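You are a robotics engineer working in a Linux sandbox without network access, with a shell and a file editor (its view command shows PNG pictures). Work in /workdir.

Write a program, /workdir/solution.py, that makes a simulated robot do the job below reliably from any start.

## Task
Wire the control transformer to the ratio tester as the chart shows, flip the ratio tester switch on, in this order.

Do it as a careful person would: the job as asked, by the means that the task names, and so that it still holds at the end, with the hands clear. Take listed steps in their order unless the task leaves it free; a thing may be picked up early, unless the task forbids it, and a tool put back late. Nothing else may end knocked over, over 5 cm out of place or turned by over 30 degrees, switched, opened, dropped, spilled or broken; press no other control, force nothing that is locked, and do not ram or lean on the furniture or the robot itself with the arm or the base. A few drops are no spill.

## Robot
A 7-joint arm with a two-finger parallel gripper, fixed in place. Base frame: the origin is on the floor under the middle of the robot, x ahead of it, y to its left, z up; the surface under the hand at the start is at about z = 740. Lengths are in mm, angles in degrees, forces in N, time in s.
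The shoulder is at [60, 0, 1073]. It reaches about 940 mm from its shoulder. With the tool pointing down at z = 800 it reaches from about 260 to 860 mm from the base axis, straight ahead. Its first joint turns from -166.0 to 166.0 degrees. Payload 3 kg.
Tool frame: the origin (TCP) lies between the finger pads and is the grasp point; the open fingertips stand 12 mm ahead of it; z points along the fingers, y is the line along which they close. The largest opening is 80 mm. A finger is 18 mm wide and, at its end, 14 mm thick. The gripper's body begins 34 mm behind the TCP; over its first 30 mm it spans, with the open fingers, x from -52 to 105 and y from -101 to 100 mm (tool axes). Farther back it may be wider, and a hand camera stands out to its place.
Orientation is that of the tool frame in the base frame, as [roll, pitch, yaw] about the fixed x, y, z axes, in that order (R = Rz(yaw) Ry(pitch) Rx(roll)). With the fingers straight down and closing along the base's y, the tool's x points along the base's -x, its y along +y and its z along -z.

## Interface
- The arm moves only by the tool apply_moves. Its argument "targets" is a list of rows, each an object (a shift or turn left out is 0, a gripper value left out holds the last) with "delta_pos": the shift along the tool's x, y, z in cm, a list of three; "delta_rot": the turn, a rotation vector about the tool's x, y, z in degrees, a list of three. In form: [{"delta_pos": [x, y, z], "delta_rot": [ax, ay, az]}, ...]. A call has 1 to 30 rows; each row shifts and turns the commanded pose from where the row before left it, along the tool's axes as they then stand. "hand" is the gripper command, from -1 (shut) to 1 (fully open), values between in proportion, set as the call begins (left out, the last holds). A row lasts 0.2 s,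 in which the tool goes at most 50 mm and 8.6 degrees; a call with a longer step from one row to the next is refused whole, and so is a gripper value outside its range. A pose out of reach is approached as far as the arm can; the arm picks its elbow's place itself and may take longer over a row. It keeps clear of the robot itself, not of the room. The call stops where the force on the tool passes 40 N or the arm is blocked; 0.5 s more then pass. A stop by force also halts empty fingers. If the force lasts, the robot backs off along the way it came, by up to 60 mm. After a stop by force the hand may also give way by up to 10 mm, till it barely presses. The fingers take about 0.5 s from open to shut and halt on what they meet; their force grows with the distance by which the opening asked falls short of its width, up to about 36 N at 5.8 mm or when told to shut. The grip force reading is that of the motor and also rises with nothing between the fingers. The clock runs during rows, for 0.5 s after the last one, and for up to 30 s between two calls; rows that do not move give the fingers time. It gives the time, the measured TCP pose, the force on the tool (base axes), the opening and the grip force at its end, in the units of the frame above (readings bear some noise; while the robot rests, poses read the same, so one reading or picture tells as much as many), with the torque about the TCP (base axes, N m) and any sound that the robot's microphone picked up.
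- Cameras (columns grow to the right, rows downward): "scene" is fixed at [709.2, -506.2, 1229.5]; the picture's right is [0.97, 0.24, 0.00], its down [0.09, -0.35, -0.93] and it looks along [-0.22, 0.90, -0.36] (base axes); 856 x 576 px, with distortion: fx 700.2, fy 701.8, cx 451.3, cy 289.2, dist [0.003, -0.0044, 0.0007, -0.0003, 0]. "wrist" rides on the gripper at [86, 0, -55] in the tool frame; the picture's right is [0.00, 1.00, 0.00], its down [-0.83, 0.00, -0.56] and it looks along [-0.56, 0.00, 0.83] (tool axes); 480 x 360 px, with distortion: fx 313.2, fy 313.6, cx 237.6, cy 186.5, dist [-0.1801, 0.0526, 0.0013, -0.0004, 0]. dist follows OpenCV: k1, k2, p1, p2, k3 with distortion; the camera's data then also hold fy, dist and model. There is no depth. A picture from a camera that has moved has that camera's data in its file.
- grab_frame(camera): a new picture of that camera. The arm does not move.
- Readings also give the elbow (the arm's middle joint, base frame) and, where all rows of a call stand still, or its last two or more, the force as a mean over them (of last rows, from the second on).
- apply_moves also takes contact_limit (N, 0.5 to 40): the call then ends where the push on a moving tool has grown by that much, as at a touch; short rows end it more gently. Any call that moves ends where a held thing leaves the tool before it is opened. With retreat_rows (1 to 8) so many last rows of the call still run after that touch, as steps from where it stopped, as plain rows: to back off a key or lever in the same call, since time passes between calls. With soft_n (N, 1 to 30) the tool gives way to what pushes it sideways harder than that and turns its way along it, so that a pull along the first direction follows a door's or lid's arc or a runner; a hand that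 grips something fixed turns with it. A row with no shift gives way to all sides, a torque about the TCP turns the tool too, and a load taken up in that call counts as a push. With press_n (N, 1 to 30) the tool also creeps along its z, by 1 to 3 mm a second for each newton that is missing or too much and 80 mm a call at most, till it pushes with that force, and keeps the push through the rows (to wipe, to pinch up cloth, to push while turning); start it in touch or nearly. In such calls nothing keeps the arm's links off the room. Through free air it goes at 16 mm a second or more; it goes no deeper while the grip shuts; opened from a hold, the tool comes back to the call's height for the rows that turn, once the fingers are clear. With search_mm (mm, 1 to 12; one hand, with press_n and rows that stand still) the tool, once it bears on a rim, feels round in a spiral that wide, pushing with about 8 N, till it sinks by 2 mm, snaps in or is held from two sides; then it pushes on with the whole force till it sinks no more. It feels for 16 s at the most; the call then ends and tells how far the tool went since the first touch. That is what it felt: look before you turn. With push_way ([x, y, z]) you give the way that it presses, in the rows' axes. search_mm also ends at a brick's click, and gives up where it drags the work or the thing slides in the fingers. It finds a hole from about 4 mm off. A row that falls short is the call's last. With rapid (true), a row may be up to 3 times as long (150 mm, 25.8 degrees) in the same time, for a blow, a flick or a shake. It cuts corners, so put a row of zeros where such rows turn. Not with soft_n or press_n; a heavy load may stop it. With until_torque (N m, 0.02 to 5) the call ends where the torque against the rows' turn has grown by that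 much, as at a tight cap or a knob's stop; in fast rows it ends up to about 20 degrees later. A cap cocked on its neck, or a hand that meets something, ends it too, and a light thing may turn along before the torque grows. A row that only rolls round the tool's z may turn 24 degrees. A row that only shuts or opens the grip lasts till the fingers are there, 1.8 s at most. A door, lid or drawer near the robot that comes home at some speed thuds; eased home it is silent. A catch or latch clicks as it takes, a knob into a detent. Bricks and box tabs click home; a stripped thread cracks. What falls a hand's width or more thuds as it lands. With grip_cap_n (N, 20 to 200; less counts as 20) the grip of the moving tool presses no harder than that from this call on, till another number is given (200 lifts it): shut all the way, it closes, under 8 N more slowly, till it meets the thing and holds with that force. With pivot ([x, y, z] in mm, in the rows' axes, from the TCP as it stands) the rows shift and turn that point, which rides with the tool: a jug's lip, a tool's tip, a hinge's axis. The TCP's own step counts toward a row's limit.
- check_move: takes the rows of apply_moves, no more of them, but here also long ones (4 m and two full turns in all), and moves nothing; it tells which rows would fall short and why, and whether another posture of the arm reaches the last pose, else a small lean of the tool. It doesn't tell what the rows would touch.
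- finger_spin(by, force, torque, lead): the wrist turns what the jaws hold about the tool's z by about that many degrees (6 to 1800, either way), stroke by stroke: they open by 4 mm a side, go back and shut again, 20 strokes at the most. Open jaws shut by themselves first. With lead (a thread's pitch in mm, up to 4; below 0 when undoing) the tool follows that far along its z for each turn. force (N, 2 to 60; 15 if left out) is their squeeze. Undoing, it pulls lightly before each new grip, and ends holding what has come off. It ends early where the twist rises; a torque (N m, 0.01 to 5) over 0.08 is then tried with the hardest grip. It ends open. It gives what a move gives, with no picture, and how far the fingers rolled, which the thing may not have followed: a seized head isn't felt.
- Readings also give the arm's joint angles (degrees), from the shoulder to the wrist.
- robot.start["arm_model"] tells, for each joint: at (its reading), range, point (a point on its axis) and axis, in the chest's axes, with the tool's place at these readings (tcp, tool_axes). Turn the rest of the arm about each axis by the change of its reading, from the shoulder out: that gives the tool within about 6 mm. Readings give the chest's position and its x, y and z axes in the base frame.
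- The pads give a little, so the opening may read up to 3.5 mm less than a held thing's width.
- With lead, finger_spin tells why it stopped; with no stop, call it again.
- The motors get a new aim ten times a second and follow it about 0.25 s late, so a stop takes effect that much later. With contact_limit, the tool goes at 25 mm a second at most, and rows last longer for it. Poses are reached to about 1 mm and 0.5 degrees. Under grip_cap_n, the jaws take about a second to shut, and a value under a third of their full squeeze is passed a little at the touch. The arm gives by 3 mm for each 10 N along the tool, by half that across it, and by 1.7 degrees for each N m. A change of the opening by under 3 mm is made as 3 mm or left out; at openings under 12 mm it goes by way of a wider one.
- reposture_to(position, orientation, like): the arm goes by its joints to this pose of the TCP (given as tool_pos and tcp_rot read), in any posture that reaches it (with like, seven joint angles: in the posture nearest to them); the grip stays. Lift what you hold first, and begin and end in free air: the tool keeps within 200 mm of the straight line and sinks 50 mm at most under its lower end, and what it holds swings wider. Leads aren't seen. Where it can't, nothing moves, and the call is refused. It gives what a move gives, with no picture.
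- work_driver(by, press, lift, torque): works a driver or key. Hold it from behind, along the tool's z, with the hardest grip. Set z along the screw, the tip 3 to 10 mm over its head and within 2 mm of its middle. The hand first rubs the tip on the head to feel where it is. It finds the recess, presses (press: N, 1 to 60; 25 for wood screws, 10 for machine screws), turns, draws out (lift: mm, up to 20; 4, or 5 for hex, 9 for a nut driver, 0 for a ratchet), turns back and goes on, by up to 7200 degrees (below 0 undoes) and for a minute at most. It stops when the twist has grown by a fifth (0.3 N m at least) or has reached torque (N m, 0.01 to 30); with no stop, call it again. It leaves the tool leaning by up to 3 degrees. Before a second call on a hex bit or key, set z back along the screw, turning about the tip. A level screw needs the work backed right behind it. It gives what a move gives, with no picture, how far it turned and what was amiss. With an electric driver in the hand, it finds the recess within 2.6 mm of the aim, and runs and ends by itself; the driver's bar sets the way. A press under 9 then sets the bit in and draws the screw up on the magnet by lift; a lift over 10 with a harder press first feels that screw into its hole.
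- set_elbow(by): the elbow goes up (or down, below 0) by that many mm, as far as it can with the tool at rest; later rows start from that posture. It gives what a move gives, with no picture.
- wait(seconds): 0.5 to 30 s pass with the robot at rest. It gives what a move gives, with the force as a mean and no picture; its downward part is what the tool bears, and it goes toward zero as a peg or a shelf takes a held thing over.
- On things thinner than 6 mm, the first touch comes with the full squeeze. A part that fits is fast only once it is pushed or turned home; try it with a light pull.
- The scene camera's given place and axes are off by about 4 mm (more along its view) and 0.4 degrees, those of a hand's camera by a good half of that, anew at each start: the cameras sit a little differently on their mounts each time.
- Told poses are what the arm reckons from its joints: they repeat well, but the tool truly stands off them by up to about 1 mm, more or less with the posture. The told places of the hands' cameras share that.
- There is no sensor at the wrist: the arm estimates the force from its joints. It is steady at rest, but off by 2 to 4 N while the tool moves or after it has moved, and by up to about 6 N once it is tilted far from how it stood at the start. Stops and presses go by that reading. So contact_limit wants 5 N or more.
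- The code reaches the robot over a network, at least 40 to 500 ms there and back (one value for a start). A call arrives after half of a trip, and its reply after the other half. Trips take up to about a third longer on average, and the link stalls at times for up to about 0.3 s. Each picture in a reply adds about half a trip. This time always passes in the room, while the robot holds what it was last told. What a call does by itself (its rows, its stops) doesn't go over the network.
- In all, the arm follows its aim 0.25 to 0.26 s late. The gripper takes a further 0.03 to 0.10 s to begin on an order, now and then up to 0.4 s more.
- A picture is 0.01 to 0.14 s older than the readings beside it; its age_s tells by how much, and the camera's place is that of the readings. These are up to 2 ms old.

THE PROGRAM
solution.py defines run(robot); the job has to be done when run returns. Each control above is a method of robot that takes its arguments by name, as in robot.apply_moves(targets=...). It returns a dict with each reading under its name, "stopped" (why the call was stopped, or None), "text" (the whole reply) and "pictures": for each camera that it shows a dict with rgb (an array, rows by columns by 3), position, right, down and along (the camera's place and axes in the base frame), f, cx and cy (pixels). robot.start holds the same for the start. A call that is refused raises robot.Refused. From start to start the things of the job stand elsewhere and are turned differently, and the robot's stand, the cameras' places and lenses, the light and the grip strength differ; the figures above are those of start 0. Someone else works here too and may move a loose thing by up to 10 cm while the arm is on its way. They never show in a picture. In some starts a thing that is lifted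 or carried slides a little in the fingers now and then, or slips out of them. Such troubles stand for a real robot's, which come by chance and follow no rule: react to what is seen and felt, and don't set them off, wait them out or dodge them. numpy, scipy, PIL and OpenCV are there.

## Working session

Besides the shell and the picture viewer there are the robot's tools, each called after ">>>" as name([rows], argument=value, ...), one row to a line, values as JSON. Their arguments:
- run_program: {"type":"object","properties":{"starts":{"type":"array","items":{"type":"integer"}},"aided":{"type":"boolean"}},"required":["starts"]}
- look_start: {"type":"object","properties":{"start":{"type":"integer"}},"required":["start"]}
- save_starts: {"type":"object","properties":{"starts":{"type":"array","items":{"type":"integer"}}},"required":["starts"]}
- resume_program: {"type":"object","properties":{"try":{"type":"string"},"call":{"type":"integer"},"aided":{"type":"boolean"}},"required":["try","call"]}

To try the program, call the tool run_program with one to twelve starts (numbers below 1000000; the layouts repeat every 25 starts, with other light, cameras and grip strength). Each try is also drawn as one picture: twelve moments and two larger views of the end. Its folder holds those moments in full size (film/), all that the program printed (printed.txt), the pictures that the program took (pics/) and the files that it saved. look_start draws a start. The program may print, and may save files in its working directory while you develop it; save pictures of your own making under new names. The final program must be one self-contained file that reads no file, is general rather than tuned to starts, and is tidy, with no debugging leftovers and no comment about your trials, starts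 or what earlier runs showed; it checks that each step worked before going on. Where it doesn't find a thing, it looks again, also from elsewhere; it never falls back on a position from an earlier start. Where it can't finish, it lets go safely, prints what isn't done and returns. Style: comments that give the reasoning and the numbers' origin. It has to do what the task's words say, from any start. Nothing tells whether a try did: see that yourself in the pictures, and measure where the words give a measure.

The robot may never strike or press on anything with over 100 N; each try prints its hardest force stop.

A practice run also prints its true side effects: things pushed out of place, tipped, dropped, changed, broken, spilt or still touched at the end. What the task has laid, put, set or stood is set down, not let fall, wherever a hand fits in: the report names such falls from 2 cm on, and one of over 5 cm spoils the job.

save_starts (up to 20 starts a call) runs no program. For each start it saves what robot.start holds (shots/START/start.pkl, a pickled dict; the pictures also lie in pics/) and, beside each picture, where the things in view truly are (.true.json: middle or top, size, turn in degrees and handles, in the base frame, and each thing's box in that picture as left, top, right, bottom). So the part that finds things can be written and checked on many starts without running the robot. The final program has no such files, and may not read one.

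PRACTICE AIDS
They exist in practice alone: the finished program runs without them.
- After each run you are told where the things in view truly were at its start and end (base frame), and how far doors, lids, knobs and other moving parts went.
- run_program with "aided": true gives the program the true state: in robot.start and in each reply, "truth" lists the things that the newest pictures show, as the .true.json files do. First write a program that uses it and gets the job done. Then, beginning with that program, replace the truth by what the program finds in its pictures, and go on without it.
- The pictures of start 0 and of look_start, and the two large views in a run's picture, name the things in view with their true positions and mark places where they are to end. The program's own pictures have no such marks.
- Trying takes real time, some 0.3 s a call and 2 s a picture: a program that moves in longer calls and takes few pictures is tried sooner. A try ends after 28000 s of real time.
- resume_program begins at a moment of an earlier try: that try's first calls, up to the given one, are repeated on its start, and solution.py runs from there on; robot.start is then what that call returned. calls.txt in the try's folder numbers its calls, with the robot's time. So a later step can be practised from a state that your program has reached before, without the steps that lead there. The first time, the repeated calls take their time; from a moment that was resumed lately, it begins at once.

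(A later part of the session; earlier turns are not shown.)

```bash
cd /workdir && cat src/c_bench.py
```

```text
# ---------------------------------------------------------------------------------------------------
# The leads on the bench
# ---------------------------------------------------------------------------------------------------

class Bench:
    """A plan of the bench at the lying plugs' height, 1 mm a pixel, kept up from the pictures."""

    CORNER = np.array([-500, -1100])        # the plan covers all that the arm can reach
    SIZE = (2200, 1600)

    def __init__(self):
        self.layers = {name: np.zeros(self.SIZE, np.float32) for name in (*CHART, "bare")}
        self.slant = np.zeros((*self.SIZE, 2), np.float32)     # line of sight: mm in plan per mm of height
        self.found = {}                                        # colour -> its plugs, till the plan changes

    def update(self, view, tester, transformer):
        """Enters what the picture shows of the bench within 45 degrees of straight down.

        Gives the area of solid brown outside the instruments, which tells that the transformer has moved.
        """
        height = view.eye[2] - PLUG_Z
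        middle = view.eye[:2] - self.CORNER
        u0, v0 = np.maximum(np.int32(middle - height), 0)
        u1, v1 = np.minimum(np.int32(middle + height), self.SIZE[::-1])
        x, y = np.meshgrid(np.arange(u0, u1) + self.CORNER[0], np.arange(v0, v1) + self.CORNER[1])
        points = np.float32(np.stack([x, y, np.full(x.shape, PLUG_Z)], -1))
        slant = (points[..., :2] - np.float32(view.eye[:2])) / np.float32(height)
        hidden = np.any([one.hides(view.eye, points[::3, ::3], 3) for one in (tester, transformer)], 0)
        seen = view.shows(points) & (np.linalg.norm(slant, axis=-1) < 1)
        seen &= ~hidden.repeat(3, 0).repeat(3, 1)[:len(x), :x.shape[1]]
        rgb = view.colours(points)
        # Black counts against its surroundings within 15 mm. That leaves out shade and the dark floor.
        around = cv2.morphologyEx(np.minimum(rgb.max(-1), 1) * seen, cv2.MORPH_CLOSE, disc(31))
        around = cv2.blur(around * seen, (9, 9)) / np.maximum(cv2.blur(np.float32(seen), (9, 9)), 0.01)
        for name, layer in self.layers.items():
            if name == "black":
                values = paint(rgb / np.maximum(around, 0.5)[..., None], name) * (around > 0.5)
                values *= tester.local(points)[..., 0] < 170        # behind the tester lies its mains cord
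            else:
                values = paint(rgb, name)
            if name == "bare":      # what has once been seen as bench top stays that
                values = np.maximum(values, layer[v0:v1, u0:u1])
            layer[v0:v1, u0:u1][seen] = values[seen]
        self.slant[v0:v1, u0:u1][seen] = slant[seen]
        self.found = {}
        return int(cv2.erode(np.uint8((paint(rgb, "brown") > 0.8) & seen), disc(9)).sum())

    def forget(self, colour):
        self.layers[colour][:] = 0
        self.found = {}

    def at(self, name, points):
        return sample(self.layers[name], points[..., :2] - self.CORNER)

    def plug_score(self, colour, poses):
        """How much the plan looks like a plug at each pose: 1 for a 13 x 30 mm body with a cable behind.

        Seen aslant, the 13 mm high body looks wider and longer, so the places that should be free of
        its colour move out by as much. One flank may be taken up by the lead's other plug.
        """
        slant = 6.5 * sample(self.slant, poses[:, :2] - self.CORNER)
        longer = np.abs((slant * way(poses[:, 2])[:, :2]).sum(1))
        wider = np.abs((slant * way(poses[:, 2] + 90)[:, :2]).sum(1))

        def mean(fs, ls):
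            spots = grid(fs, ls, [0])
            spots = spots + np.sign(spots) * np.stack([longer, wider, 0 * wider], 1)[:, None] * (
                (np.abs(spots[:, 1:2]) > 6.5) * [0, 1, 0] + (np.abs(spots[:, :1] + 2) > 15) * [1, 0, 0])
            return self.at(colour, place(spots, poses)).mean(1)

        along = (-15, -10, -5, 0, 5, 9, 12)
        body = mean(along, (-5, 0, 5))
        freer, other = np.sort([mean(along, (-8,)), mean(along, (8,))], 0)
        nose, shoulders, tail = mean((15, 19), (-4.5, 4.5)), mean((-22,), (-7, 7)), mean((-21, -25, -30), (0,))
        ahead = mean((30, 33), (-2, 0, 2))
        return body - 0.4 * freer - 0.15 * other - 0.4 * nose - 0.15 * shoulders - 0.25 * (1 - tail) - 0.1 * ahead

    def plugs(self, colour):
        """The poses (x, y, heading of the pin) of up to two plugs of a colour, the clearer first."""
        if colour not in self.found:
            self.found[colour] = self.search(colour)
        return self.found[colour]

    def search(self, colour):
        solid = cv2.blur(self.layers[colour], (9, 9))[::2, ::2]     # a 4 mm cable fills under half of this
        spots = np.argwhere(solid > 0.55)[:, ::-1] * 2 + self.CORNER
        spots = spots[::len(spots) // 1500 + 1]
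        poses = np.c_[spots.repeat(36, 0), np.tile(np.arange(0, 360, 10), len(spots))].astype(float)
        scores = self.plug_score(colour, poses) if len(poses) else np.zeros(0)
        found = []
        while len(found) < 2 and len(scores) and scores.max() > 0.3:
            pose, score = climb(lambda near: self.plug_score(colour, near), poses[np.argmax(scores)],
                                np.array([1.0, 1.0, 4.0]), 3)
            taken = (np.abs(poses[:, :2] - pose[:2]) @ np.ones(2) < 60) & (
                np.abs((poses[:, :2] - pose[:2]) @ way(pose[2] + 90)[:2]) < 10)
            taken[np.argmax(scores)] = True
            scores[taken] = 0
            if score > 0.5:
                found.append(pose)
        return found

    def cable(self, colour, start, heading):
        """Follows a cable from a point in steps of 6 mm; gives rows of x, y and the way back.

        Where the cable is hidden (by another, or by a plug above it) it is sought up to 54 mm ahead.
        """
        point, path = at_height(start, 0), []
        bends, probes = np.arange(-40, 41, 5), np.array([-3, 0, 3, 7])
        while len(path) < LEAD_LENGTH / 6:
            for steps in range(1, 10):
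                ahead = point + way(heading + bends)[:, None] * (6 * steps + probes)[:, None]
                seen = self.at(colour, ahead).mean(1)
                best = np.argmax(seen - 0.003 * np.abs(bends))
                if seen[best] > (0.3 if steps == 1 else 0.5):
                    break
            else:
                break
            heading += bends[best]
            for _ in range(steps):
                point = point + 6 * way(heading)
                path.append([*point[:2], heading + 180])
        return np.array(path).reshape(-1, 3)

    def cable_of(self, colour, plug):
        return self.cable(colour, at_height(plug, 0) - 20 * way(plug[2]), plug[2] + 180)

    def crossings(self, colour, cable):
        """Where a cable meets other leads and may be hooked in them: (place, cable's length up to there)."""
        around = cable[:, None] + grid((-4, 0, 4), (-4, 0, 4), [0])
        met = np.any([(self.at(name, around) > 0.7).any(1) for name in CHART if name != colour], 0)
        return [(cable[index], 6.0 * index + 6) for index in np.flatnonzero(met)]

    def lost_end(self, colour, anchor):
        """Where a lead whose plug can't be seen goes out of sight, as a pose pointing that way."""
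        spots = np.argwhere(self.layers[colour][::3, ::3] > 0.6)[:, ::-1] * 3 + self.CORNER
        best = np.zeros((0, 3))
        for spot in spots[::len(spots) // 25 + 1]:
            headings = np.arange(0, 180, 10)
            lines = at_height(spot, 0) + way(headings)[:, None] * np.arange(-12, 13, 4)[:, None]
            heading = headings[np.argmax(self.at(colour, lines).mean(1))]
            path = np.vstack([self.cable(colour, spot, heading)[::-1], self.cable(colour, spot, heading + 180)])
            ends_near = len(path) and min(apart(path[0], anchor), apart(path[-1], anchor)) < LEAD_LENGTH
            if ends_near and len(path) > len(best) and self.on_bench(path).mean() > 0.7:
                best = path
        if len(best) < 15:
            return None
        return max(best[1], best[-2], key=lambda end: apart(end, anchor)) + [0, 0, 180]

    def on_bench(self, poses):
        """Whether bench top is seen all round each place, 25 mm out (cables may hide a little of it)."""
        ring = way(np.arange(0, 360, 20)) * 25
        return self.at("bare", place(ring, np.atleast_2d(poses))).mean(1) > 0.7

    def clutter(self, colour, pose, fs, ls):
        """The share of the places (fs by ls about a pose) with a lead on them, but for the lead along its axis."""
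        spots = grid(fs, ls, [0])
        points = place(spots, np.array([pose], float))[0]
        taken = [(self.at(name, points) > (0.7 if name == "black" else 0.45))
                 & ((name != colour) | (np.abs(spots[:, 1]) > 10)) for name in CHART]
        return float(np.any(taken, 0).mean())

    def is_covered(self, colour, others):
        """Whether one of the other leads lies across this one, so that lifting it would hook that one."""
        for plug in self.plugs(colour):
            cable = self.cable_of(colour, plug)
            points = place(grid((0, 1.5, 3, 4.5), (-2, 0, 2), [0]), cable).reshape(-1, 3, 3)
            own = self.at(colour, points).max(1) if len(cable) else 1
            if len(cable) and any(((self.at(name, points).max(1) > 0.7) & (own < 0.4)).any() for name in others):
                return True
        return False

    def meets_plug(self, pose, opening):
        """Whether the fingers would come down or shut on a lying plug, other than one right between them."""
        others = [plug for colour in CHART for plug in self.plugs(colour) if apart(plug, pose.at) > 10]
        shape = np.vstack([grid(np.arange(-17, 14, 3), (-6.5, 6.5), [0]), grid((-21, 17, 22, 27), [0], [0])])
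        tips = pose.at + 8 * pose.axes[:, 2]
        points = (place(shape, np.reshape(others, (-1, 3))) - tips) @ turn(UP, pose.heading)
        return bool((np.abs(points[..., :2]) < [13, opening / 2 + 16]).all(-1).any())
```

```bash
cd /workdir && cat src/d_arm.py
```

```text
# ---------------------------------------------------------------------------------------------------
# The arm
# ---------------------------------------------------------------------------------------------------

class Pose(namedtuple("Pose", "at heading tilt roll", defaults=(0.0,))):
    """A tool pose: the camera's side faces `heading`, the fingers lean that way from straight down by
    `tilt`, and the whole is rolled about the heading by `roll` (above 0 lifts the hand's left end)."""

    @property
    def frame(self):
        """Columns: ahead, left and up, rolled."""
        return turn(UP, self.heading) @ turn((1, 0, 0), self.roll)

    @property
    def axes(self):
        return self.frame @ turn((0, 1, 0), -self.tilt) @ np.diag([1.0, -1.0, -1.0])

    def moved(self, shift):
        return self._replace(at=self.at + shift)

    def backed(self, length):
        return self.moved(-length * way(self.heading))

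    def raised(self, z):
        return self._replace(at=at_height(self.at, max(z, self.at[2])))


@functools.cache
def hand_points(opening):
    """Points on the gripper's skin in tool axes, from its given sizes and its outline in pictures."""

    def skin(*sides):
        points = grid(*[np.linspace(a, b, int((b - a) / 7) + 2) for a, b in sides])
        return points[np.isin(points, [end for side in sides for end in side]).any(1)]

    parts = [skin((-20.5, 20.5), (-101, 101), (-58, -34)), skin((-28, 28), (-101, 101), (-80, -58)),
             skin((-52, -29), (-15, 15), (-83, -46)),
             skin((-13, 13), (-13, 13), (-13, 13)) @ turn((0, 1, 0), 34) + [94, 0, -67]]      # the camera
    for side in (-1, 1):
        for flare, zs in ((0, (-6, 12)), (6, (-15, -14)), (12, (-34, -23))):
            parts.append(skin((-9, 9), (opening / 2 + flare, opening / 2 + flare + 14), zs) * [1, side, 1])
    return np.vstack(parts)


class Arm:
    """Moves the tool through poses, checks that it got there, and takes pictures."""

    def __init__(self, robot):
        self.robot, self.reading = robot, robot.start
        chest = np.array(robot.start["chest axes"]).T
        self.shoulder = np.array(robot.start["chest position"]) + chest @ robot.start["arm_model"]["point"][0]
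        self.mount_error, self.white, self.sounds = np.zeros(3), None, ""
        self.holding = 0.0              # the opening at which the fingers shut on something
        self.command = self.tool        # rows go on from the commanded pose, which the readings don't give

    @property
    def tool(self):
        return (np.array(self.reading["tool_pos"], float),
                Rotation.from_euler("xyz", self.reading["tcp_rot"], degrees=True).as_matrix())

    @property
    def pose(self):
        at, axes = self.tool
        left = -axes[:, 1]
        upright = Pose(at, heading_of(np.cross(left, UP)), 0.0, np.degrees(np.arcsin(left[2])))
        ahead, _, up = axes[:, 2] @ upright.frame
        return upright._replace(tilt=np.degrees(np.arctan2(ahead, -up)))

    @property
    def opening(self):
        return self.reading["width"]

    def bearing(self, point):
        return heading_of(point[:2] - self.shoulder[:2])

    def unwound(self, pose):
        """The heading as the last joint reaches it, whose stops both lie about 60 degrees left of the bearing."""
        stop = self.bearing(pose.at) + 60
        return stop - (stop - pose.heading) % 360

    def between(self, first, last, share):
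        """A pose on the way from one to another, turning the way that avoids the last joint's stops."""
        angles = np.array([[self.unwound(end), end.tilt, end.roll] for end in (first, last)])
        return Pose(first.at + share * (last.at - first.at), *(angles[0] + share * (angles[1] - angles[0])))

    def path(self, poses, step, swing=7.0):
        """Places and axes from here through the poses, at most `step` mm and `swing` degrees apart."""
        path = []
        for first, last in zip((self.pose, *poses), poses):
            angles = [self.unwound(last) - self.unwound(first), last.tilt - first.tilt, last.roll - first.roll]
            count = int(max(np.linalg.norm(last.at - first.at) / step, np.linalg.norm(angles) / swing)) + 1
            steps = [self.between(first, last, (index + 1) / count) for index in range(count)]
            path += [(pose.at, pose.axes) for pose in steps]
        return path

    def rows(self, path):
        return [{"delta_pos": ((at - at_before) @ before / 10).tolist(),
                 "delta_rot": Rotation.from_matrix(before.T @ axes).as_rotvec(degrees=True).tolist()}
                for (at_before, before), (at, axes) in zip((self.command, *path), path)]

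    def reaches(self, *poses):
        """Whether the arm can rise, cross over, come down on the first pose and go on through the others."""
        # The wrist lies 207 mm behind the TCP and 88 mm to the side, and gets 720 mm from the shoulder.
        for pose in poses:
            flange, along = pose.at - 207 * pose.axes[:, 2] - self.shoulder, pose.axes[:, 2]
            if np.hypot(flange @ along, np.linalg.norm(np.cross(flange, along)) - 88) > 715:
                return False
        rows = self.rows(self.path((self.pose.raised(CLEAR_Z), poses[0].raised(CLEAR_Z), *poses), 150, 25))
        try:
            return "every row is in reach" in self.robot.check_move(targets=rows)["text"]
        except self.robot.Refused:
            return False

    def send(self, path, opening=None, **options):
        """One call of the arm; keeps track of the commanded pose and of what was heard."""
        if opening is not None:
            options["hand"], self.holding = opening / 40 - 1, 0.0
        try:
            self.reading = self.robot.apply_moves(targets=self.rows(path), **options)
        except self.robot.Refused as refusal:
            raise Trouble(f"a move was refused: {refusal}")
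        self.sounds += self.reading.get("heard") or ""
        (at, axes), (at_now, axes_now) = path[-1], self.tool
        if self.reading["stopped"] or np.linalg.norm(at - at_now) > 15:     # 40 N bend the arm by less
            self.command = self.tool        # a stop sets the command to where the tool is
        elif np.linalg.norm(self.reading["ft_force"]) > 6:
            self.command = at, axes         # pressing: the command lies beyond the tool
        else:                               # in free air the readings even out what a stop has left
            lag = Rotation.from_matrix(axes.T @ axes_now).as_rotvec()
            self.command = at + (at_now - at) / 4, axes @ Rotation.from_rotvec(lag / 4).as_matrix()
        if self.opening < self.holding / 2:
            self.holding = 0.0
            raise Trouble("the lead has slipped out of the fingers")
        return self.reading

    def is_at(self, pose, within=3.0):
        at, axes = self.tool
        return (np.linalg.norm(at - pose.at) < within
                and Rotation.from_matrix(axes.T @ pose.axes).magnitude() < np.radians(within))

    def try_move(self, *poses, step=40.0, **options):
        """Goes through the poses till something stops it; tells whether something did."""
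        path = self.path(poses, step)
        return any(self.send(path[first:first + 30], **options)["stopped"] for first in range(0, len(path), 30))

    def move(self, *poses, within=3.0, **options):
        if not self.try_move(*poses, **options) and not self.is_at(poses[-1], within):
            self.try_move(poses[-1], **options)
        if not self.is_at(poses[-1], within):
            raise Trouble(f"the hand was stopped ({self.reading['stopped'] or 'short of its aim'})")

    def travel(self, pose, opening):
        """Takes the empty hand up, clear of the instruments, and over to a pose at that height or above."""
        self.try_move(self.pose.raised(CLEAR_Z), pose, opening=opening)
        if self.reading["stopped"]:
            raise Trouble(f"the hand was stopped ({self.reading['stopped']})")
        if not self.is_at(pose):        # a joint has come to its stop
            note("travel short", pose, self.reading["joint angles"])
            self.straighten()
            self.move(pose)

    def unwind(self):
        """The shoulder or the wrist may swing round where their joints pass through a straight line. They
        are then close to their stops, and little is in reach."""
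        first, _, third, _, fifth = self.reading["joint angles"][:5]
        if abs(first - self.bearing(self.pose.at)) > 90 or abs(third) > 90 or abs(fifth) > 105:
            self.straighten()

    def straighten(self):
        """Goes back to the plain elbow-up posture."""
        pose, bearing = self.pose, float(np.clip(self.bearing(self.pose.at), -120, 120))
        high = CLEAR_Z + 100        # a move by joints may sag 50 mm on the way, and roll the hand

        def rest(reach, heading):
            return Pose(at_height(self.shoulder + reach * way(bearing), high), heading, 0)

        self.try_move(pose.raised(CLEAR_Z))
        for lean in (0, 15, 30):    # with the wrist swung round, the hand may rise only if it leans out further
            if self.pose.at[2] < high - 20:
                self.try_move(pose.raised(high)._replace(tilt=pose.tilt + lean))
        if self.pose.at[2] < high - 20:
            raise Trouble("the hand could not be raised")
        self.try_move(rest(480, pose.heading))      # the upper arm stands upright there and can swing back freely
        for reach, skew in itertools.product((600, 520, 440), (-45, -135)):
            target = rest(reach, bearing + skew)
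            try:
                self.reading = self.robot.reposture_to(
                    position=target.at.tolist(), like=[bearing, 15, 0, 120, 0, 45, -180.0 - skew],
                    orientation=Rotation.from_matrix(target.axes).as_euler("xyz", degrees=True).tolist())
            except self.robot.Refused:
                continue
            self.command = self.tool
            note("straightened", reach, skew, self.reading["joint angles"])
            if not self.reading["stopped"]:
                return
            break
        raise Trouble("the arm could not be straightened")

    def grip(self, opening):
        """Opens or shuts the fingers in place; gives the opening reached."""
        self.send([self.command], opening)
        if opening == 0 and self.opening > 0.8:
            self.holding = self.opening
        return self.opening

    def picture(self):
        picture = self.robot.grab_frame(camera="wrist")["pictures"]["wrist"]
        view = View(picture, self.tool, self.opening, self.mount_error, self.white)
        self.white = view.white
        return view
```

```bash
cd /workdir && sed -n 1,400p src/e_job.py
```

```text
# ---------------------------------------------------------------------------------------------------
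# The job
# ---------------------------------------------------------------------------------------------------

# A plug is held with the fingers leaning 25 degrees towards its pin and the TCP 7 mm behind its middle.
# The hand's body then stays 7 mm off the panel with the plug home, and the camera looks down on the pin.
GRIP_TILT = 25.0
GRIP_BACK = 7.0
GRIP_UP = 9.4               # TCP above the plug's axis: the leaning fingertips then clear the bench by 1 mm
USUAL_HOLD = np.array([GRIP_BACK, 0, -GRIP_UP]) @ Pose(None, 0, GRIP_TILT).axes     # plug's middle in tool axes
CLEAR_Z = TABLE + 150.0     # TCP height at which fingers and held plug pass over core and switch
SNAG = 14.0                 # a pull that means a caught cable; the force reading wanders by up to 6 N
ROLLS = sorted(range(-45, 46, 5), key=abs)

Held = namedtuple("Held", "colour middle")      # a plug in the fingers: its middle in tool axes


class Job:
    def __init__(self, robot):
        self.arm, self.bench = Arm(robot), Bench()
        self.tester = self.transformer = None
        self.last_seen = {}         # colour -> where to look first for its loose plug
        self.held = None
        self.failed_grips = []      # so that a second attempt goes another way
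        self.landings = []          # likewise: where the plug in work has been moved to so far
        self.setbacks = dict.fromkeys(CHART, 0)

    @property
    def instruments(self):
        return self.tester, self.transformer

    @property
    def front(self):
        """The middle of the place before the panels where the connected cables come to lie."""
        return sum(instrument.point(-120, 0, 0) for instrument in self.instruments) / 2

    def ends(self, colour):
        return list(zip(self.instruments, CHART[colour]))

    def missing(self):
        """The plugs that are not home yet, as (colour, socket)."""
        return [(colour, socket) for colour in CHART for instrument, socket in self.ends(colour)
                if instrument is None or socket not in instrument.plugged]

    def anchor(self, colour):
        """Where the cable leaves this lead's inserted plug, or None while both ends are loose."""
        return next((instrument.point(-40, instrument.sockets[socket], SOCKET_Z)
                     for instrument, socket in self.ends(colour) if socket in instrument.plugged), None)

    def clearance(self, pose, opening=28):
        """Distance of the hand, and of a plug that it holds, from the instruments."""
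        points = pose.at + hand_points(opening) @ pose.axes.T
        if self.held:
            points = np.vstack([points, pose.at + pose.axes @ self.held.middle + PLUG_TIP * way(pose.heading)])
        return min(instrument.distance(points) for instrument in self.instruments)

    # ----- finding the instruments -----

    def calibrate(self):
        if self.arm.opening < 78:
            self.arm.grip(80)
        for _ in range(3):
            error = mount_error(self.arm.picture())
            if np.linalg.norm(error) < 15:      # five times the usual error
                self.arm.mount_error += error
                return

    def face(self, instrument):
        """Fixes an instrument's pose from in front of it, by its outline and then by its free sockets."""
        self.arm.travel(Pose(instrument.point(-55, 0, TABLE + 230), instrument.heading + 180, 0), opening=80)
        view = self.arm.picture()
        for search in (False, True):
            pose, score = (search_instrument(view, instrument.model, self.arm.shoulder) if search
                           else fit_instrument(view, instrument.model, instrument.pose))
            if score > 0.35 and self.adopt(view, instrument, pose):
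                return True
        return False

    @staticmethod
    def adopt(view, instrument, pose):
        """Takes over a pose from the outline if the free sockets are seen where it puts them."""
        trial = Instrument(instrument.model, pose)
        free = [socket for socket in trial.sockets if socket not in instrument.plugged]
        found = {socket: find_socket(view, trial, socket) for socket in free}
        seen = [(trial.sockets[socket], trial.local(one[0])) for socket, one in found.items() if one and one[1] > 0.3]
        if len(seen) < len(free) - 1:
            return False
        if len(seen) > 2 and np.ptp([l for l, _ in seen]) > 100:
            ls, points = map(np.array, zip(*seen))
            slope, offset = np.polyfit(ls, points[:, 0], 1)
            pose = [*trial.point(offset, np.median(points[:, 1] - ls), 0)[:2], pose[2] - np.degrees(slope)]
        instrument.pose = np.array(pose)
        return True

    def find(self, instrument, around):
        """Sweeps the bench about a bearing till the instrument is found and confirmed from its front."""
        for reach, skew in itertools.product((330, 450), (0, 30, -30, 60, -60, 90, -90)):
            if abs(around + skew) > 130:
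                continue
            at = at_height(self.arm.shoulder + reach * way(around + skew), TABLE + 370)
            self.arm.travel(Pose(at, around + skew + 180, 0), opening=80)
            pose, score = search_instrument(self.arm.picture(), instrument.model, self.arm.shoulder)
            if score > 0.25 and apart(pose, self.arm.shoulder) < 950:
                instrument.pose = pose
                if self.face(instrument):
                    return
        raise Trouble(f"the {instrument.name} was not found")

    def find_instruments(self):
        tester, transformer = Instrument(TESTER, (0, 0, 0)), Instrument(TRANSFORMER, (0, 0, 0))
        # Work stands ahead of the robot or towards where the hand starts; half-way covers both.
        self.find(transformer, 20 + self.arm.bearing(self.arm.pose.at) / 4)
        self.find(tester, self.arm.bearing(transformer.pose) + 15)
        self.tester, self.transformer = tester, transformer

    def refind_transformer(self):
        """The transformer stands loose, so it may have been pushed or moved."""
        if not self.face(self.transformer):
            self.find(self.transformer, self.arm.bearing(self.transformer.pose))

    # ----- finding plugs -----

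    def look(self, point, z=CLEAR_Z, heading=None):
        """Enters a picture from straight above a point (or as near as the arm gets) in the bench plan."""
        self.arm.unwind()
        bearing = self.arm.bearing(point)
        headings = ([] if heading is None else [heading]) + [bearing - 5]
        for nearer, heading in itertools.product(range(0, 400, 40), headings):
            pose = Pose(at_height(point, z) - 45 * way(heading) - nearer * way(bearing), heading, 30)
            if self.clearance(pose) > 15 and self.arm.reaches(pose):
                break
        else:
            return
        self.arm.travel(pose, opening=80)
        if self.bench.update(self.arm.picture(), *self.instruments) > 400:      # 30 mm of the panel's top
            self.refind_transformer()

    def survey_places(self):
        """Places to look down on: beside and before the instruments first, then farther out."""
        right = self.tester.local(self.transformer.point(0, -95, 0))[1]
        near = [(-60, 270), (-110, 0), (-110, right + 95), (-60, right - 170)]
        far = [(-190, 250), (-190, right - 150), (100, 330), (100, right - 220), (60, -120),
               (-60, 480), (-60, right - 380)]
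        return [[self.tester.point(f, l, 0) for f, l in places] for places in (near, far)]

    def survey(self):
        """Renews the plan beside and before the instruments, as a lead that is moved drags others along."""
        places = self.survey_places()[0]
        if apart(places[-1], self.arm.pose.at) < apart(places[0], self.arm.pose.at):
            places.reverse()
        for point in places:
            self.look(point, TABLE + 290)

    def look_for(self, colour):
        """The loose plugs of a lead; failing those, the place where its cable goes out of sight."""
        plugs = self.bench.plugs(colour)
        near, far = self.survey_places()
        hint = self.last_seen.get(colour)
        if hint is not None:
            near, far = [hint] + sorted(near, key=lambda p: apart(p, hint)), sorted(far, key=lambda p: apart(p, hint))
        for point in near + far:
            if plugs:
                break
            self.look(point, TABLE + 290)
            plugs = self.bench.plugs(colour)
        return plugs

    # ----- taking a plug -----

    def is_usable(self, pose, margin, opening=28):
        return (not any(apart(pose.at, other.at) < 8 and abs(wrap(pose.heading - other.heading)) < 20
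                        for other in self.failed_grips)
                and not self.bench.meets_plug(pose, opening)
                and self.clearance(pose, opening) > margin and self.arm.reaches(pose))

    def grip_pose(self, plug, margin=6.0):
        """The pose that takes a lying plug ready for its socket, or None. Shutting jaws square up a plug
        that lies a little askew, which helps by walls and at the last joint's stop."""
        for skew in (0, -8, 8, -16, 16, -22, 22):
            pose = Pose(at_height(plug, PLUG_Z + GRIP_UP) - GRIP_BACK * way(plug[2]), plug[2] + skew, GRIP_TILT)
            # Wound the long way round, the wrist would twist the lead by a whole turn.
            if self.arm.unwound(pose) > self.arm.bearing(plug) - 200 and self.is_usable(pose, margin):
                return pose
        return None

    def is_tangled(self, colour, plug):
        """Whether another cable lies where the fingers come down, or under or over the plug.

        If two moves have not freed it, the fingertips may rest on a cable as long as none is between them.
        """
        reach = 27 if len(self.landings) < 2 else 15
        beside = self.bench.clutter(colour, plug, np.arange(-17, 2, 2), np.arange(-reach, reach + 1, 2))
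        along = self.bench.clutter(colour, plug, np.arange(-22, 23, 2), np.arange(-6, 7, 2))
        return beside > 0.015 or along > 0.02

    def is_before_socket(self, plug):
        return any(instrument.overhangs(plug, instrument.sockets) for instrument in self.instruments)

    def effort(self, colour, plug):
        """How much work a plug is to take: 0 as it lies, 1 after moving it, 2 after pulling its cable."""
        if self.grip_pose(plug) and not self.is_tangled(colour, plug):
            return 0
        return 1 if self.plug_pinch(plug) else 2

    def first_plug(self, colour, plugs):
        """Of a lead's loose plugs the easier one; but one before a socket is cleared first, as it may be covered."""
        def rank(plug):
            exposed = self.is_before_socket(plug) and len(self.landings) < 3 and not self.setbacks[colour]
            effort = self.effort(colour, plug)
            return not exposed, -effort if exposed else effort, apart(plug, self.tester.pose)

        return min(plugs, key=rank) if len(plugs) > 1 else plugs[0]

    def look_closely(self, colour, plug):
        """The plug's pose from a close look at it, or None if it isn't there."""
        grip = self.grip_pose(plug)
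        self.last_seen[colour] = plug
        # Gloss, shade or an inserted plug may hide it from one side.
        for heading in (grip and grip.heading, self.arm.bearing(plug) - 70):
            self.look(plug, heading=heading)
            plugs = sorted(self.bench.plugs(colour), key=lambda one: apart(one, plug))
            if plugs and apart(plugs[0], plug) < 25:
                self.last_seen[colour] = plugs[-1]
                return plugs[0]
        return None

    def fetch(self, colour):
        """Takes a loose plug of the lead, after moving it to a better place if need be."""
        unconfirmed = []
        for _ in range(8):
            try:
                plugs = self.look_for(colour)
                if not plugs:
                    self.pull_out(colour, self.lost_end(colour))
                    continue
                self.arm.unwind()
                guess = self.first_plug(colour, plugs)
                plug = self.look_closely(colour, guess)
                self.arm.unwind()
                if plug is None:        # someone has moved it; or, if seen there once more, it lies half hidden
                    note("unconfirmed", colour, guess)
                    if any(apart(guess, other) < 15 for other in unconfirmed):
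                        self.pull_out(colour, guess)
                    unconfirmed.append(guess)
                    continue
                effort = self.effort(colour, plug)
                note("fetch", colour, plug, float(self.bench.plug_score(colour, plug[None])[0]), effort)
                if effort == 0:
                    return self.take(colour, plug)
                (self.shift_plug if effort == 1 else self.pull_out)(colour, plug)
            finally:
                self.bench.forget(colour)
        raise Trouble(f"the {colour} plug could not be taken")

    def lost_end(self, colour):
        anchor = self.anchor(colour)
        end = self.bench.lost_end(colour, self.tester.pose if anchor is None else anchor)
        if end is None:
            raise Trouble(f"no loose {colour} plug was found")
        return end

    def grasp(self, colour, pose, opening, widths):
        """Comes down on a lead, the last 14 mm by feel, and shuts the fingers to one of the widths expected."""
        self.failed_grips.append(pose)
        self.arm.travel(pose.raised(CLEAR_Z), opening)
        self.arm.move(pose.moved(14 * UP))
        self.arm.try_move(pose, step=4, contact_limit=8)
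        note("down", self.arm.tool[0] - pose.at, self.arm.reading["ft_force"])
        if not self.arm.is_at(pose, 4) or not widths[0] < self.arm.grip(0) < widths[1]:
            raise Trouble(f"the fingers did not get hold of the {colour} lead ({self.arm.opening})")
        self.failed_grips.pop()

    def take(self, colour, plug):
        grip = self.grip_pose(plug)
        # The pads give a little on the 13 mm body.
        self.grasp(colour, grip, 28 + 0.2 * abs(wrap(grip.heading - plug[2])), (11, 13.4))
        at, axes = self.arm.tool
        self.held = Held(colour, (at_height(at + GRIP_BACK * way(grip.heading), PLUG_Z) - at) @ axes)
        self.arm.move(grip.moved(35 * UP))          # out of the hand's own shadow
        self.check_held(self.arm.picture(), 5)

    def check_held(self, view, within):
        """Corrects the held plug's place from a picture, unless it has slid too far to be trusted."""
        colour, middle = self.held
        axes = view.tool_axes @ Pose(None, 0, GRIP_TILT).axes.T
        shift, score = find_nose(view, colour, view.tool_at + view.tool_axes @ middle, axes)
        note("nose", shift, score, self.arm.opening)
        if score < 0.45 or abs(shift[0]) > within:
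            raise Trouble(f"the {colour} plug has slid in the fingers")
        self.held = Held(colour, middle + axes[:, :2] @ shift @ view.tool_axes)

    def let_go(self):
        """Opens the fingers and rises by feel, making sure that no cable comes along."""
        self.held = None
        touched = self.arm.pose.at[2] < CLEAR_Z - 5 or self.arm.reading["stopped"]
        self.arm.grip(min(max(self.arm.opening + 10, 24), 80))
        for swing in (0, 40, -40):
            if swing or touched and any(instrument.plugged for instrument in self.instruments):
                self.shed(swing)
            if not self.arm.try_move(self.arm.pose.raised(CLEAR_Z), contact_limit=SNAG):
                return
            note("caught on rising", self.arm.reading["ft_force"])
        raise Trouble("a cable hangs on the fingers")

    def shed(self, swing):
        """A cable that hangs from a socket may come to rest on a pad's shoulder. It slides off when the
        open hand, just above the inserted plugs, goes 60 mm towards that finger's side."""
        start = self.arm.pose
        middle = start._replace(at=at_height(start.at, SOCKET_Z + 40))
        if self.clearance(middle, 80) < 8:
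            return
        self.arm.try_move(middle, contact_limit=10)
        self.arm.grip(80)
        for side in (-1, 1):
            ends = [self.arm.pose._replace(at=at_height(start.at, self.arm.pose.at[2]) + side * length
                                           * way(start.heading + 90), heading=start.heading + swing)
                    for length in (70, 45, 20)]
            ends = [end for end in ends if self.clearance(end, 80) > 8]
            if ends:
                self.arm.try_move(ends[0], contact_limit=10)

    def put_away(self):
        """Empties the hand: a plug that is still held is laid on the bench."""
        if self.held and self.arm.holding:
            pose = self.arm.pose
            plug = np.array([*(pose.at + GRIP_BACK * way(pose.heading))[:2], pose.heading])
            self.lay_down(self.held.colour, Pose(at_height(pose.at, PLUG_Z + GRIP_UP), pose.heading, GRIP_TILT), plug)
        else:
            self.let_go()

    # ----- moving a lead to where its plug can be taken -----

    def pinch_pose(self, spot, heading, above, opening):
        """A pose with the fingertips `above` the bench at a spot, shutting across a heading, or None."""
        # With the camera towards the robot the last joint is mid-range and can turn the lead either way.
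        turns = (180, 0) if abs(wrap(heading - self.arm.bearing(spot))) < 100 else (0, 180)
        for tilt, half_turn in itertools.product((0, 15, -15, 28, -25), turns):
            tips = 12 * np.cos(np.radians(tilt)) + 9 * abs(np.sin(np.radians(tilt)))
            pose = Pose(at_height(spot, TABLE + above + tips), heading + half_turn, tilt)
            if self.is_usable(pose, 7, opening):
                return pose
        return None

    def plug_pinch(self, plug):
        """A pose and an opening that lift a plug by the top of its body, over any cables; or None.

        Up to 60 degrees askew, the jaws either turn the plug square or hold it by two corners.
        """
        for skew in (0, 15, -15, 30, -30, 45, -45, 60, -60):
            opening = int(24 + 0.4 * abs(skew))
            pose = self.pinch_pose(plug, plug[2] + skew, 5, opening)
            if pose:
                return pose, opening
        return None

    def place_cost(self, colour, plug):
        """How poor a place is for a plug that is to be taken from there, in mm of detour."""
        return (1500 * self.bench.clutter(colour, plug, np.arange(-35, 36, 4), np.arange(-38, 39, 4))
                + 200 * (self.bench.clutter(colour, plug, np.arange(-22, 23, 3), np.arange(-30, 31, 3)) > 0.005)
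                + 200 * (self.anchor(colour) is None and self.is_before_socket(plug))
                + 5 * max(0, 400 - apart(plug, self.arm.shoulder))      # closer in, the elbow folds to its stop
                + sum(4 * max(0, 110 - apart(plug, earlier)) for earlier in self.landings))

    def free_places(self, colour, near, crossings):
        """Poses to lay a plug down at, the best first: close by, bare, and facing away from the robot.

        Where its cable is hooked in another, that would draw it back from any place beyond the slack.
        """
        anchor, places = self.anchor(colour), []
        for f, l in grid(np.arange(-250, 61, 20), np.arange(-690, 451, 20)):
            point = self.tester.point(f, l, 0)
            if (apart(point, near) < 330 and apart(point, self.arm.shoulder) < 760 and self.bench.on_bench(point)[0]
                    and (anchor is None or apart(point, anchor) < LEAD_LENGTH - 110)):
                bearing = self.arm.bearing(point)
                plug = np.array([*point[:2], bearing + np.clip(wrap(near[2] - bearing), -45, 10)])
                tail = point - 20 * way(plug[2])
                drag = max([0] + [apart(tail, spot) - length for spot, length in crossings])
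                places.append((self.place_cost(colour, plug) + apart(point, near) + 2 * drag, plug))
        for _, plug in sorted(places, key=lambda entry: entry[0]):
            # The room to spare lets the cable's spring turn the plug after it is let go.
            if self.is_usable(Pose(at_height(plug, PLUG_Z + GRIP_UP), plug[2], GRIP_TILT), 30):
                yield plug

    def lay_down(self, colour, grip, plug, crossings=()):
        """Lays a held plug down in a free place; `grip` is the pose that held it while it lay at `plug`."""
        for target in itertools.islice(self.free_places(colour, plug, crossings), 12):
            change = target[2] - plug[2]
            down = grip._replace(at=at_height(target, 0) + turn(UP, change) @ (grip.at - at_height(plug, 0))
                                 + 0.7 * UP, heading=grip.heading + change)
            twist = self.arm.unwound(down) - self.arm.unwound(grip)
            if abs(twist) < 200 and self.clearance(down) > 7 and self.arm.reaches(down):
                break
        else:
            raise Trouble(f"there is no free place for the {colour} plug")
        note("lay down", target)
        self.landings.append(target)
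        self.carry([down], down.at[2] + 30)
        self.arm.move(down.moved(8 * UP))
```

```bash
cd /workdir && sed -n 400,760p src/e_job.py; cat src/z_debug.py build.sh
```

```text
        self.arm.move(down.moved(8 * UP))
        self.arm.try_move(down, step=3, contact_limit=6)
        self.last_seen[colour] = target
        self.let_go()

    def carry(self, poses, lowest):
        """Goes over the poses as low as the instruments allow, so that a slip does no harm; ends at a snag."""
        start = self.arm.pose
        for z in np.arange(lowest, max(lowest, CLEAR_Z) + 15, 15):
            ends = [pose.raised(z) for pose in (start, *poses)]
            path = (self.arm.between(*leg, share) for leg in zip(ends, ends[1:]) for share in np.linspace(0, 1, 12))
            room = min(12, self.clearance(ends[0]) - 1, self.clearance(poses[-1]) - 1)
            if all(self.clearance(pose) > room for pose in path):
                break
        self.arm.move(*ends, contact_limit=SNAG)

    def shift_plug(self, colour, plug):
        grip, opening = self.plug_pinch(plug)
        crossings = self.bench.crossings(colour, self.bench.cable_of(colour, plug))
        self.grasp(colour, grip, opening, (10, 35))
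        if self.arm.opening < 19:       # turned square to the jaws
            plug = plug + [0, 0, wrap(2 * (grip.heading - plug[2])) / 2]
        note("pinched", grip, self.arm.opening)
        self.lay_down(colour, grip._replace(at=self.arm.pose.at), plug, crossings)

    def pull_out(self, colour, plug):
        """Pinches the cable where the hand has room and draws the plug out into the open."""
        cable = self.bench.cable_of(colour, plug)
        plans = []
        for index in range(3, min(len(cable), 42), 3):      # up to 250 mm from the plug
            spot = cable[index]
            if len(plans) > 80:
                break
            if not self.bench.on_bench(spot)[0]:
                continue
            grips = (self.pinch_pose(spot, spot[2] + skew, 0.3, 18) for skew in (0, 25, -25))
            grip = next((grip for grip in grips if grip), None)
            if grip:
                crowded = 3000 * self.bench.clutter(colour, spot, np.arange(-11, 12, 2), np.arange(-23, 24, 2))
                crossings = self.bench.crossings(colour, cable[index + 1:])
                plans += [(cost + crowded, grip, end, landing) for cost, end, landing
                          in self.pulls(colour, grip, np.vstack([cable[index::-1], plug]), crossings)]
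        for _, grip, end, landing in sorted(plans, key=lambda plan: plan[0])[:20]:
            if self.arm.reaches(grip, end):
                break
        else:
            raise Trouble(f"the {colour} lead can't be reached")
        note("pull", grip, end, landing)
        self.grasp(colour, grip, 18, (0.8, 9))      # the 4 mm cable, perhaps with a neighbour
        note("pinched cable", self.arm.opening)
        self.last_seen[colour] = landing
        self.landings.append(landing)
        self.carry([end], end.at[2] + 12)
        self.arm.move(end.moved(2 * UP), step=10, within=6)
        self.let_go()

    def pulls(self, colour, grip, chain, crossings):
        """Straight pulls on a chain of places from the fingers to the plug: (cost, end, plug's landing)."""
        anchor, plans = self.anchor(colour), []
        links = np.linalg.norm(np.diff(chain[:, :2], axis=0), axis=1)
        for skew in range(-100, 101, 20):
            pull = way(chain[0, 2] + 180 + skew)
            points, swept = chain[:, :2].copy(), 0.0
            for length in range(10, 221, 10):
                points[0] += 10 * pull[:2]
                for index, link in enumerate(links):        # each place trails after the one before it
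                    span = points[index + 1] - points[index]
                    points[index + 1] = points[index] + span * min(1, link / max(np.linalg.norm(span), 1e-6))
                end = grip._replace(at=grip.at + length * pull, heading=grip.heading + 0.6 * skew)
                if (not self.bench.on_bench(at_height(end.at, 0))[0]
                        or anchor is not None and apart(end.at, anchor) > LEAD_LENGTH - 70 - links.sum()):
                    break
                # Going sideways under hanging cables, the fingers would catch them.
                swept += sum(10 * abs(pull @ way(one.heading + 90)) for one in self.instruments
                             if one.overhangs(end.at, one.plugged))
                if length % 30 or apart(points[-1], chain[-1]) < 40:
                    continue
                plug = np.array([*points[-1], heading_of(points[-1] - points[-2])])
                hold = Pose(at_height(plug, PLUG_Z + GRIP_UP), plug[2], GRIP_TILT)
                drag = max([0] + [apart(end.at, spot) - slack for spot, slack in crossings])
                cost = (self.place_cost(colour, plug) + 0.5 * (length + links.sum()) + 0.3 * abs(skew)
                        + drag + 12 * swept
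                        + 12 * max(0, 35 - self.clearance(hold)) + 4 * max(0, apart(plug, self.arm.shoulder) - 740)
                        + 2 * max(0, wrap(plug[2] - self.arm.bearing(plug)) - 20))
                if abs(self.arm.unwound(end) - self.arm.unwound(grip)) < 120 and self.clearance(end) > 7:
                    plans.append((cost, end, plug))
        return plans

    # ----- plugging in -----

    @staticmethod
    def socket_pose(socket_at, heading, roll, middle, gap):
        """The pose that holds a plug on a socket's axis with its body `gap` mm short of home."""
        pose = Pose(None, heading, GRIP_TILT, roll)
        return pose._replace(at=socket_at - (PLUG_NOSE + gap) * way(heading) - pose.axes @ middle)

    def socket_room(self, instrument, socket):
        """For each roll, the hand's room while plugging in: to the instruments, and to each other plug."""
        at = instrument.point(0, instrument.sockets[socket], SOCKET_Z)
        room = []
        for roll in ROLLS:
            poses = [self.socket_pose(at, instrument.heading, roll, USUAL_HOLD, gap) for gap in (0, 11, 22)]
            points = np.vstack([pose.at + hand_points(19) @ pose.axes.T for pose in poses])
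            plugs = {name: other.distance(points, [other.plug_box(name)]) + 2      # a plug's place is exact
                     for colour in CHART for other, name in self.ends(colour) if name != socket}
            room.append((min(points[:, 2].min() - TABLE, *[one.distance(points, one.model["boxes"])
                                                           for one in self.instruments]), plugs))
        return room

    @staticmethod
    def best_roll(room, plugged):
        """The smallest roll that leaves 5 mm of room, else the roomiest; and that room.

        The hand is 200 mm wide, so at a socket next to the other instrument its end has to be lifted over that.
        """
        left = [min(5.0, fixed, *[plugs[name] for name in plugged]) for fixed, plugs in room]
        return ROLLS[int(np.argmax(left))], max(left)

    def next_lead(self):
        """The lead of the next plug, by these rules in their order.

        One that has resisted three times waits. None may take the room that another needs. One that lies
        under another loose lead waits for that. One that is begun is finished. Else it is the one nearest to
        the panels, which would soon be covered; but the outermost sockets' cables would hang over the way by
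        which the other leads come, so those count as farther.
        """
        colours = list(dict.fromkeys(colour for colour, _ in self.missing()))
        self.survey()
        rooms = {socket: self.socket_room(instrument, socket)
                 for colour in colours for instrument, socket in self.ends(colour)}

        def lacking_room(order):
            plugged, lacking = self.tester.plugged | self.transformer.plugged, 0.0
            for colour in order:
                for socket in set(CHART[colour]) - plugged:
                    lacking += 5 - self.best_roll(rooms[socket], plugged)[1]
                plugged = plugged | set(CHART[colour])
            return round(lacking)

        def rank(colour):
            others = [other for other in colours if other != colour]
            far = min([apart(plug, self.front) + 150 * self.is_tangled(colour, plug)
                       - 300 * self.is_before_socket(plug) for plug in self.bench.plugs(colour)], default=1000)
            return (self.setbacks[colour] // 3,
                    min(lacking_room((colour, *rest)) for rest in itertools.permutations(others)),
                    self.bench.is_covered(colour, others), self.anchor(colour) is None,
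                    far + 150 * bool({"H1", "24 V"} & set(CHART[colour])))

        note("ranks", {c: tuple(int(v) for v in rank(c)) for c in colours})
        return min(colours, key=rank)

    def route(self, target):
        """Poses on the way to a target that lead round the panels' front, so the cable trails on the bench."""
        start = self.arm.pose
        (f0, l0, _), (f1, l1, z) = self.tester.local(start.at), self.tester.local(target.at)
        corners = [self.tester.local(one.point(0, l, 0)) for one in self.instruments for l in (-95, 95)]
        lane = min([f1] + [f - 70 for f, l, _ in corners if min(l0, l1) - 40 < l < max(l0, l1) + 40])
        if f0 < lane + 20 and f1 < lane + 20:
            return [target]
        first = start._replace(at=self.tester.point(min(f0, lane), l0, z))
        first = first._replace(heading=min(self.arm.unwound(start), self.arm.bearing(first.at) + 15))
        return [first, target._replace(at=self.tester.point(lane, l1, z)), target]

    def aim(self, instrument, socket):
        """Looks at the socket and the held plug together from above; gives the socket's place."""
        # The camera rides 48 mm ahead of the TCP and 90 mm above it. It is to see the panel 22 degrees off
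        # its face; any flatter, the panel's gloss hides the sockets.
        for z in np.arange(SOCKET_Z + 55, CLEAR_Z + 1, 15):
            pose = Pose(instrument.point(-48 - 0.4 * (z + 90 - SOCKET_Z), instrument.sockets[socket], z),
                        instrument.heading, 30)
            if self.clearance(pose) > 12:
                break
        self.carry(self.route(pose), z)
        self.arm.move(pose)
        view = self.arm.picture()
        self.check_held(view, 2.5)
        seen = {name: find_socket(view, instrument, name) for name in instrument.sockets.keys() - instrument.plugged}
        note("sockets", socket, z, {k: (instrument.local(v[0])[:2] - [0, instrument.sockets[k]], round(v[1], 2)) for k, v in seen.items() if v})
        # All free sockets in view must be in their places, or the one aimed at might be a neighbour.
        if not seen[socket] or any(found[1] < (0.3 if name == socket else 0.15) for name, found in seen.items() if found):
            raise Trouble(f"socket {socket} is not where it was")
        return seen[socket][0]

    def roll_for(self, instrument, socket):
        others = (self.tester.plugged | self.transformer.plugged) - {socket}
        roll, room = self.best_roll(self.socket_room(instrument, socket), others)
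        note("roll", roll, room)
        return roll

    def plug_in(self, instrument, socket):
        at, roll = self.aim(instrument, socket), self.roll_for(instrument, socket)
        home = self.socket_pose(at, instrument.heading, roll, self.held.middle, 0)
        pin = PLUG_TIP - PLUG_NOSE
        before = home.backed(pin + 8)
        self.carry([before], self.arm.pose.at[2])
        self.arm.move(before.moved(15 * UP), step=30)
        self.arm.move(before, step=8)
        # A socket takes a pin from 1.7 mm off. Height is the least certain, so the touches go up and down first.
        for left, up in ((0, 0), (0, 2.2), (0, -2.2), (2.2, 1), (-2.2, -1), (-2.2, 1), (2.2, -1), (0, 4.4), (0, -4.4)):
            guess = home.moved(home.frame @ [0, left, up])
            self.arm.move(guess.backed(pin + 3), step=8)
            stopped = self.arm.try_move(guess.backed(pin - 6), step=1.5, contact_limit=12)
            note("probe", left, up, self.gap(guess), self.arm.reading["ft_force"], stopped)
            if self.gap(guess) < pin - 2:
                break
        else:
            self.arm.move(before, step=8)
            raise Trouble(f"the pin did not find socket {socket}")
        self.push_home(guess)
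        instrument.plugged.add(socket)
        self.landings, self.failed_grips = [], []
        self.leave_plug()

    def gap(self, home):
        return (home.at - self.arm.tool[0]) @ way(home.heading)

    def push_home(self, home):
        """Pushes a started plug till it is heard to snap in; in steps, so as not to shove the transformer."""
        self.arm.sounds = ""
        for _ in range(3):
            for gap in (1, -2, -4, -6, -8, -10):        # the arm gives by about 3 mm for each 10 N
                stopped = self.arm.try_move(home.backed(gap), step=2)
                push = -np.array(self.arm.reading["ft_force"]) @ way(home.heading)
                note("push", gap, self.gap(home), self.arm.reading["ft_force"] @ home.frame, stopped, self.arm.sounds, self.arm.opening)
                if "snap" in self.arm.sounds or stopped or push > 30 or self.gap(home) < -3:
                    break
            self.arm.try_move(self.arm.pose)        # ease off, or the opened hand would spring forward
            if "snap" in self.arm.sounds or self.gap(home) < 1:
                return
            self.arm.grip(19)       # it binds: a fresh grip lets it lie straight in the socket
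            self.arm.move(home.backed(self.gap(home)))
            self.arm.grip(0)

    def leave_plug(self):
        """Opens just enough to pass the neighbouring plugs, and lifts off along the fingers' faces."""
        self.held = None
        self.arm.grip(19)
        pose = self.arm.pose
        off = pose.moved(pose.frame @ [-3, 0, 24])
        self.arm.move(off, off.raised(CLEAR_Z), step=24)

    def connect(self, colour):
        """Plugs in a loose end of a lead: into the nearer instrument, unless its other plug lies before that socket."""
        try:
            self.fetch(colour)
            self.plug_in(*min([end for end in self.ends(colour) if end[1] not in end[0].plugged], key=lambda end: (
                end[0].overhangs(self.last_seen[colour], [end[1]]), apart(end[0].pose, self.arm.pose.at))))
        except Trouble:
            self.setbacks[colour] += 1
            raise

    # ----- checking the wiring -----

    def inspect(self, instrument):
        """Looks down on an instrument's plugs. One that is gone counts as missing again, and one that stands
        out of the row (the catch holds the last 3.5 mm) is pushed home."""
        self.arm.travel(Pose(instrument.point(-47 - PLUG_BODY, 0, CLEAR_Z), instrument.heading, 30), opening=80)
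        view = self.arm.picture()
        tails = {socket: find_tail(view, colour, instrument, socket)
                 for colour in CHART for socket in CHART[colour] if socket in instrument.plugged}
        note("tails", {k: (round(g, 1), round(c, 2)) for k, (g, c) in tails.items()})
        gaps = {socket: gap for socket, (gap, score) in tails.items() if score > 0.4}
        instrument.plugged = set(gaps)
        if len(gaps) < len(tails):
            raise Trouble(f"a plug has come out of the {instrument.name}")
        row = min(np.median(list(gaps.values())), 3.0)      # takes out the camera's error, which is under 3 mm
        for socket, gap in gaps.items():
            if gap - row > 2.5:
                self.reseat(instrument, socket, gap - row)

    def reseat(self, instrument, socket, gap):
        home = self.socket_pose(instrument.point(0, instrument.sockets[socket], SOCKET_Z), instrument.heading,
                                self.roll_for(instrument, socket), USUAL_HOLD, 0)
        grip = home.backed(gap)
        above = grip.moved(24 * grip.frame[:, 2])
        self.arm.travel(above.raised(CLEAR_Z), opening=20)
        self.arm.move(above, step=24)
        self.arm.move(grip, step=5)
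        if 11 < self.arm.grip(0) < 14:
            self.push_home(home)
        self.leave_plug()

    # ----- the switch -----

    def lever_lean(self):
        """How far the lever's red knob is seen ahead of its pivot: about -10 mm for off and 10 mm for on."""
        f, l, z = LEVER
        self.arm.travel(Pose(self.tester.point(f - 47, l, TABLE + 190), self.tester.heading, 30), opening=80)
        spots = grid(np.arange(-25, 26), np.arange(-15, 16), [0])
        red = paint(self.arm.picture().colours(place(spots + [f, l, z + 22], self.tester.pose[None])[0]), "red")
        if red.sum() < 30:      # the knob covers about 130 square mm
            raise Trouble("the switch is not in sight")
        note("lever", red @ spots / red.sum(), red.sum())
        return red @ spots[:, 0] / red.sum()

    def switch_on(self):
        """Pushes the lever over with the shut fingers' edge, 16 mm above its pivot."""
        f, l, z = LEVER
        # The fingers meet the lever with the TCP 27 mm short of the pivot, it clicks over at 14 mm and
        # comes to its stop at 7 mm.
        for short in (9, 6, 3):
            if self.lever_lean() > 4:
                break
            end = Pose(self.tester.point(f - short, l, z + 28), self.tester.heading, 0)
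            start = end.backed(38 - short)
            self.arm.travel(start.raised(CLEAR_Z + 10), opening=0)
            self.arm.move(start, step=15)
            self.arm.try_move(end, step=2)
            self.arm.move(end.backed(12), end.backed(12).raised(CLEAR_Z + 30), step=20)
        else:
            raise Trouble("the switch did not go over")

    def work(self):
        """Does the steps that are left, in their order."""
        if self.tester is None:
            self.calibrate()
            self.find_instruments()
            note("instruments", self.tester.pose, self.transformer.pose)
        else:
            self.put_away()
            self.refind_transformer()
        while self.missing():
            self.connect(self.next_lead())
        self.refind_transformer()
        for instrument in self.instruments:
            self.inspect(instrument)
        self.switch_on()

    def give_up(self):
        """Empties the hand, takes it clear and tells what is left."""
        for step in (self.put_away, self.let_go):
            try:
                step()
                break
            except Trouble as trouble:
                print(f"While letting go, {trouble}.")
        left = [f"the {colour} lead is not in socket {socket}" for colour, socket in self.missing()]
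        print("Not done: " + "; ".join(left + ["the tester is not switched on"]) + ".")


def run(robot):
    """Works till the job is done, or till twelve setbacks in a row have brought no further plug home."""
    job = Job(robot)
    fewest, setbacks = len(job.missing()), 0
    while setbacks < 12:
        try:
            job.work()
            print("Done: all four leads are connected and the tester is switched on.")
            return
        except Trouble as trouble:
            print(f"Trying again: {trouble}.")
        setbacks = 1 if len(job.missing()) < fewest else setbacks + 1
        fewest = min(fewest, len(job.missing()))
    job.give_up()


import pickle, traceback
np.set_printoptions(precision=1, suppress=True, linewidth=200)
_LOG, _R = [], {}
def note(*a):
    def f(x):
        if isinstance(x, float): return f"{x:.2f}"
        if isinstance(x, Pose): return f"P({x.at} h{x.heading:.0f} t{x.tilt:.0f} r{x.roll:.0f})"
        return str(x)
    line = " ".join([f"[{_R['n']}|{_R['t']:.0f}s]", *map(f, a)])
    open("notes.txt", "a").write(line + "\n")
    if a[0] in ("end",): print(line[:170])
class _Spy:
    def __init__(s, r): s._r, s.start, s.Refused = r, r.start, r.Refused
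    def __getattr__(s, name):
        def call(**kw):
            if _R['t'] > 1700: raise SystemError('time cap')
            try: out = getattr(s._r, name)(**kw)
            except s.Refused as x:
                _R['n'] += 1; _LOG.append((name, kw, {'refused': str(x)})); note("REFUSED", name, x); raise
            _R['n'] += 1; _R['t'] = out.get('time', _R['t'])
            _LOG.append((name, kw, {**out, 'pictures': out['pictures'] if name == 'grab_frame' else None})); return out
        return call
_run = run
_init = Job.__init__
def _init2(self, robot): _init(self, robot); _R['job'] = self
Job.__init__ = _init2
_tinit = Trouble.__init__
def _tinit2(self, *a):
    _tinit(self, *a); r = _R['job'].arm.reading
    note("TROUBLE", *a, '<'.join(f.name for f in traceback.extract_stack()[-2:-6:-1]), np.int32(r['tool_pos']), np.int32(r['joint angles']), r['ft_force'])
Trouble.__init__ = _tinit2
def run(robot):
    _R.update(n=0, t=0.0); _LOG.clear()
    try: _run(_Spy(robot))
    except Exception: print(traceback.format_exc()[-500:])
    finally:
        note("end")
        pickle.dump((robot.start, _LOG), open("log.pkl", "wb"))
#!/bin/sh
cd /workdir; cat src/a_head.py src/b_view.py src/c_bench.py src/d_arm.py src/e_job.py src/z_debug.py > solution.py; python -m py_compile solution.py && wc -l solution.py
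```

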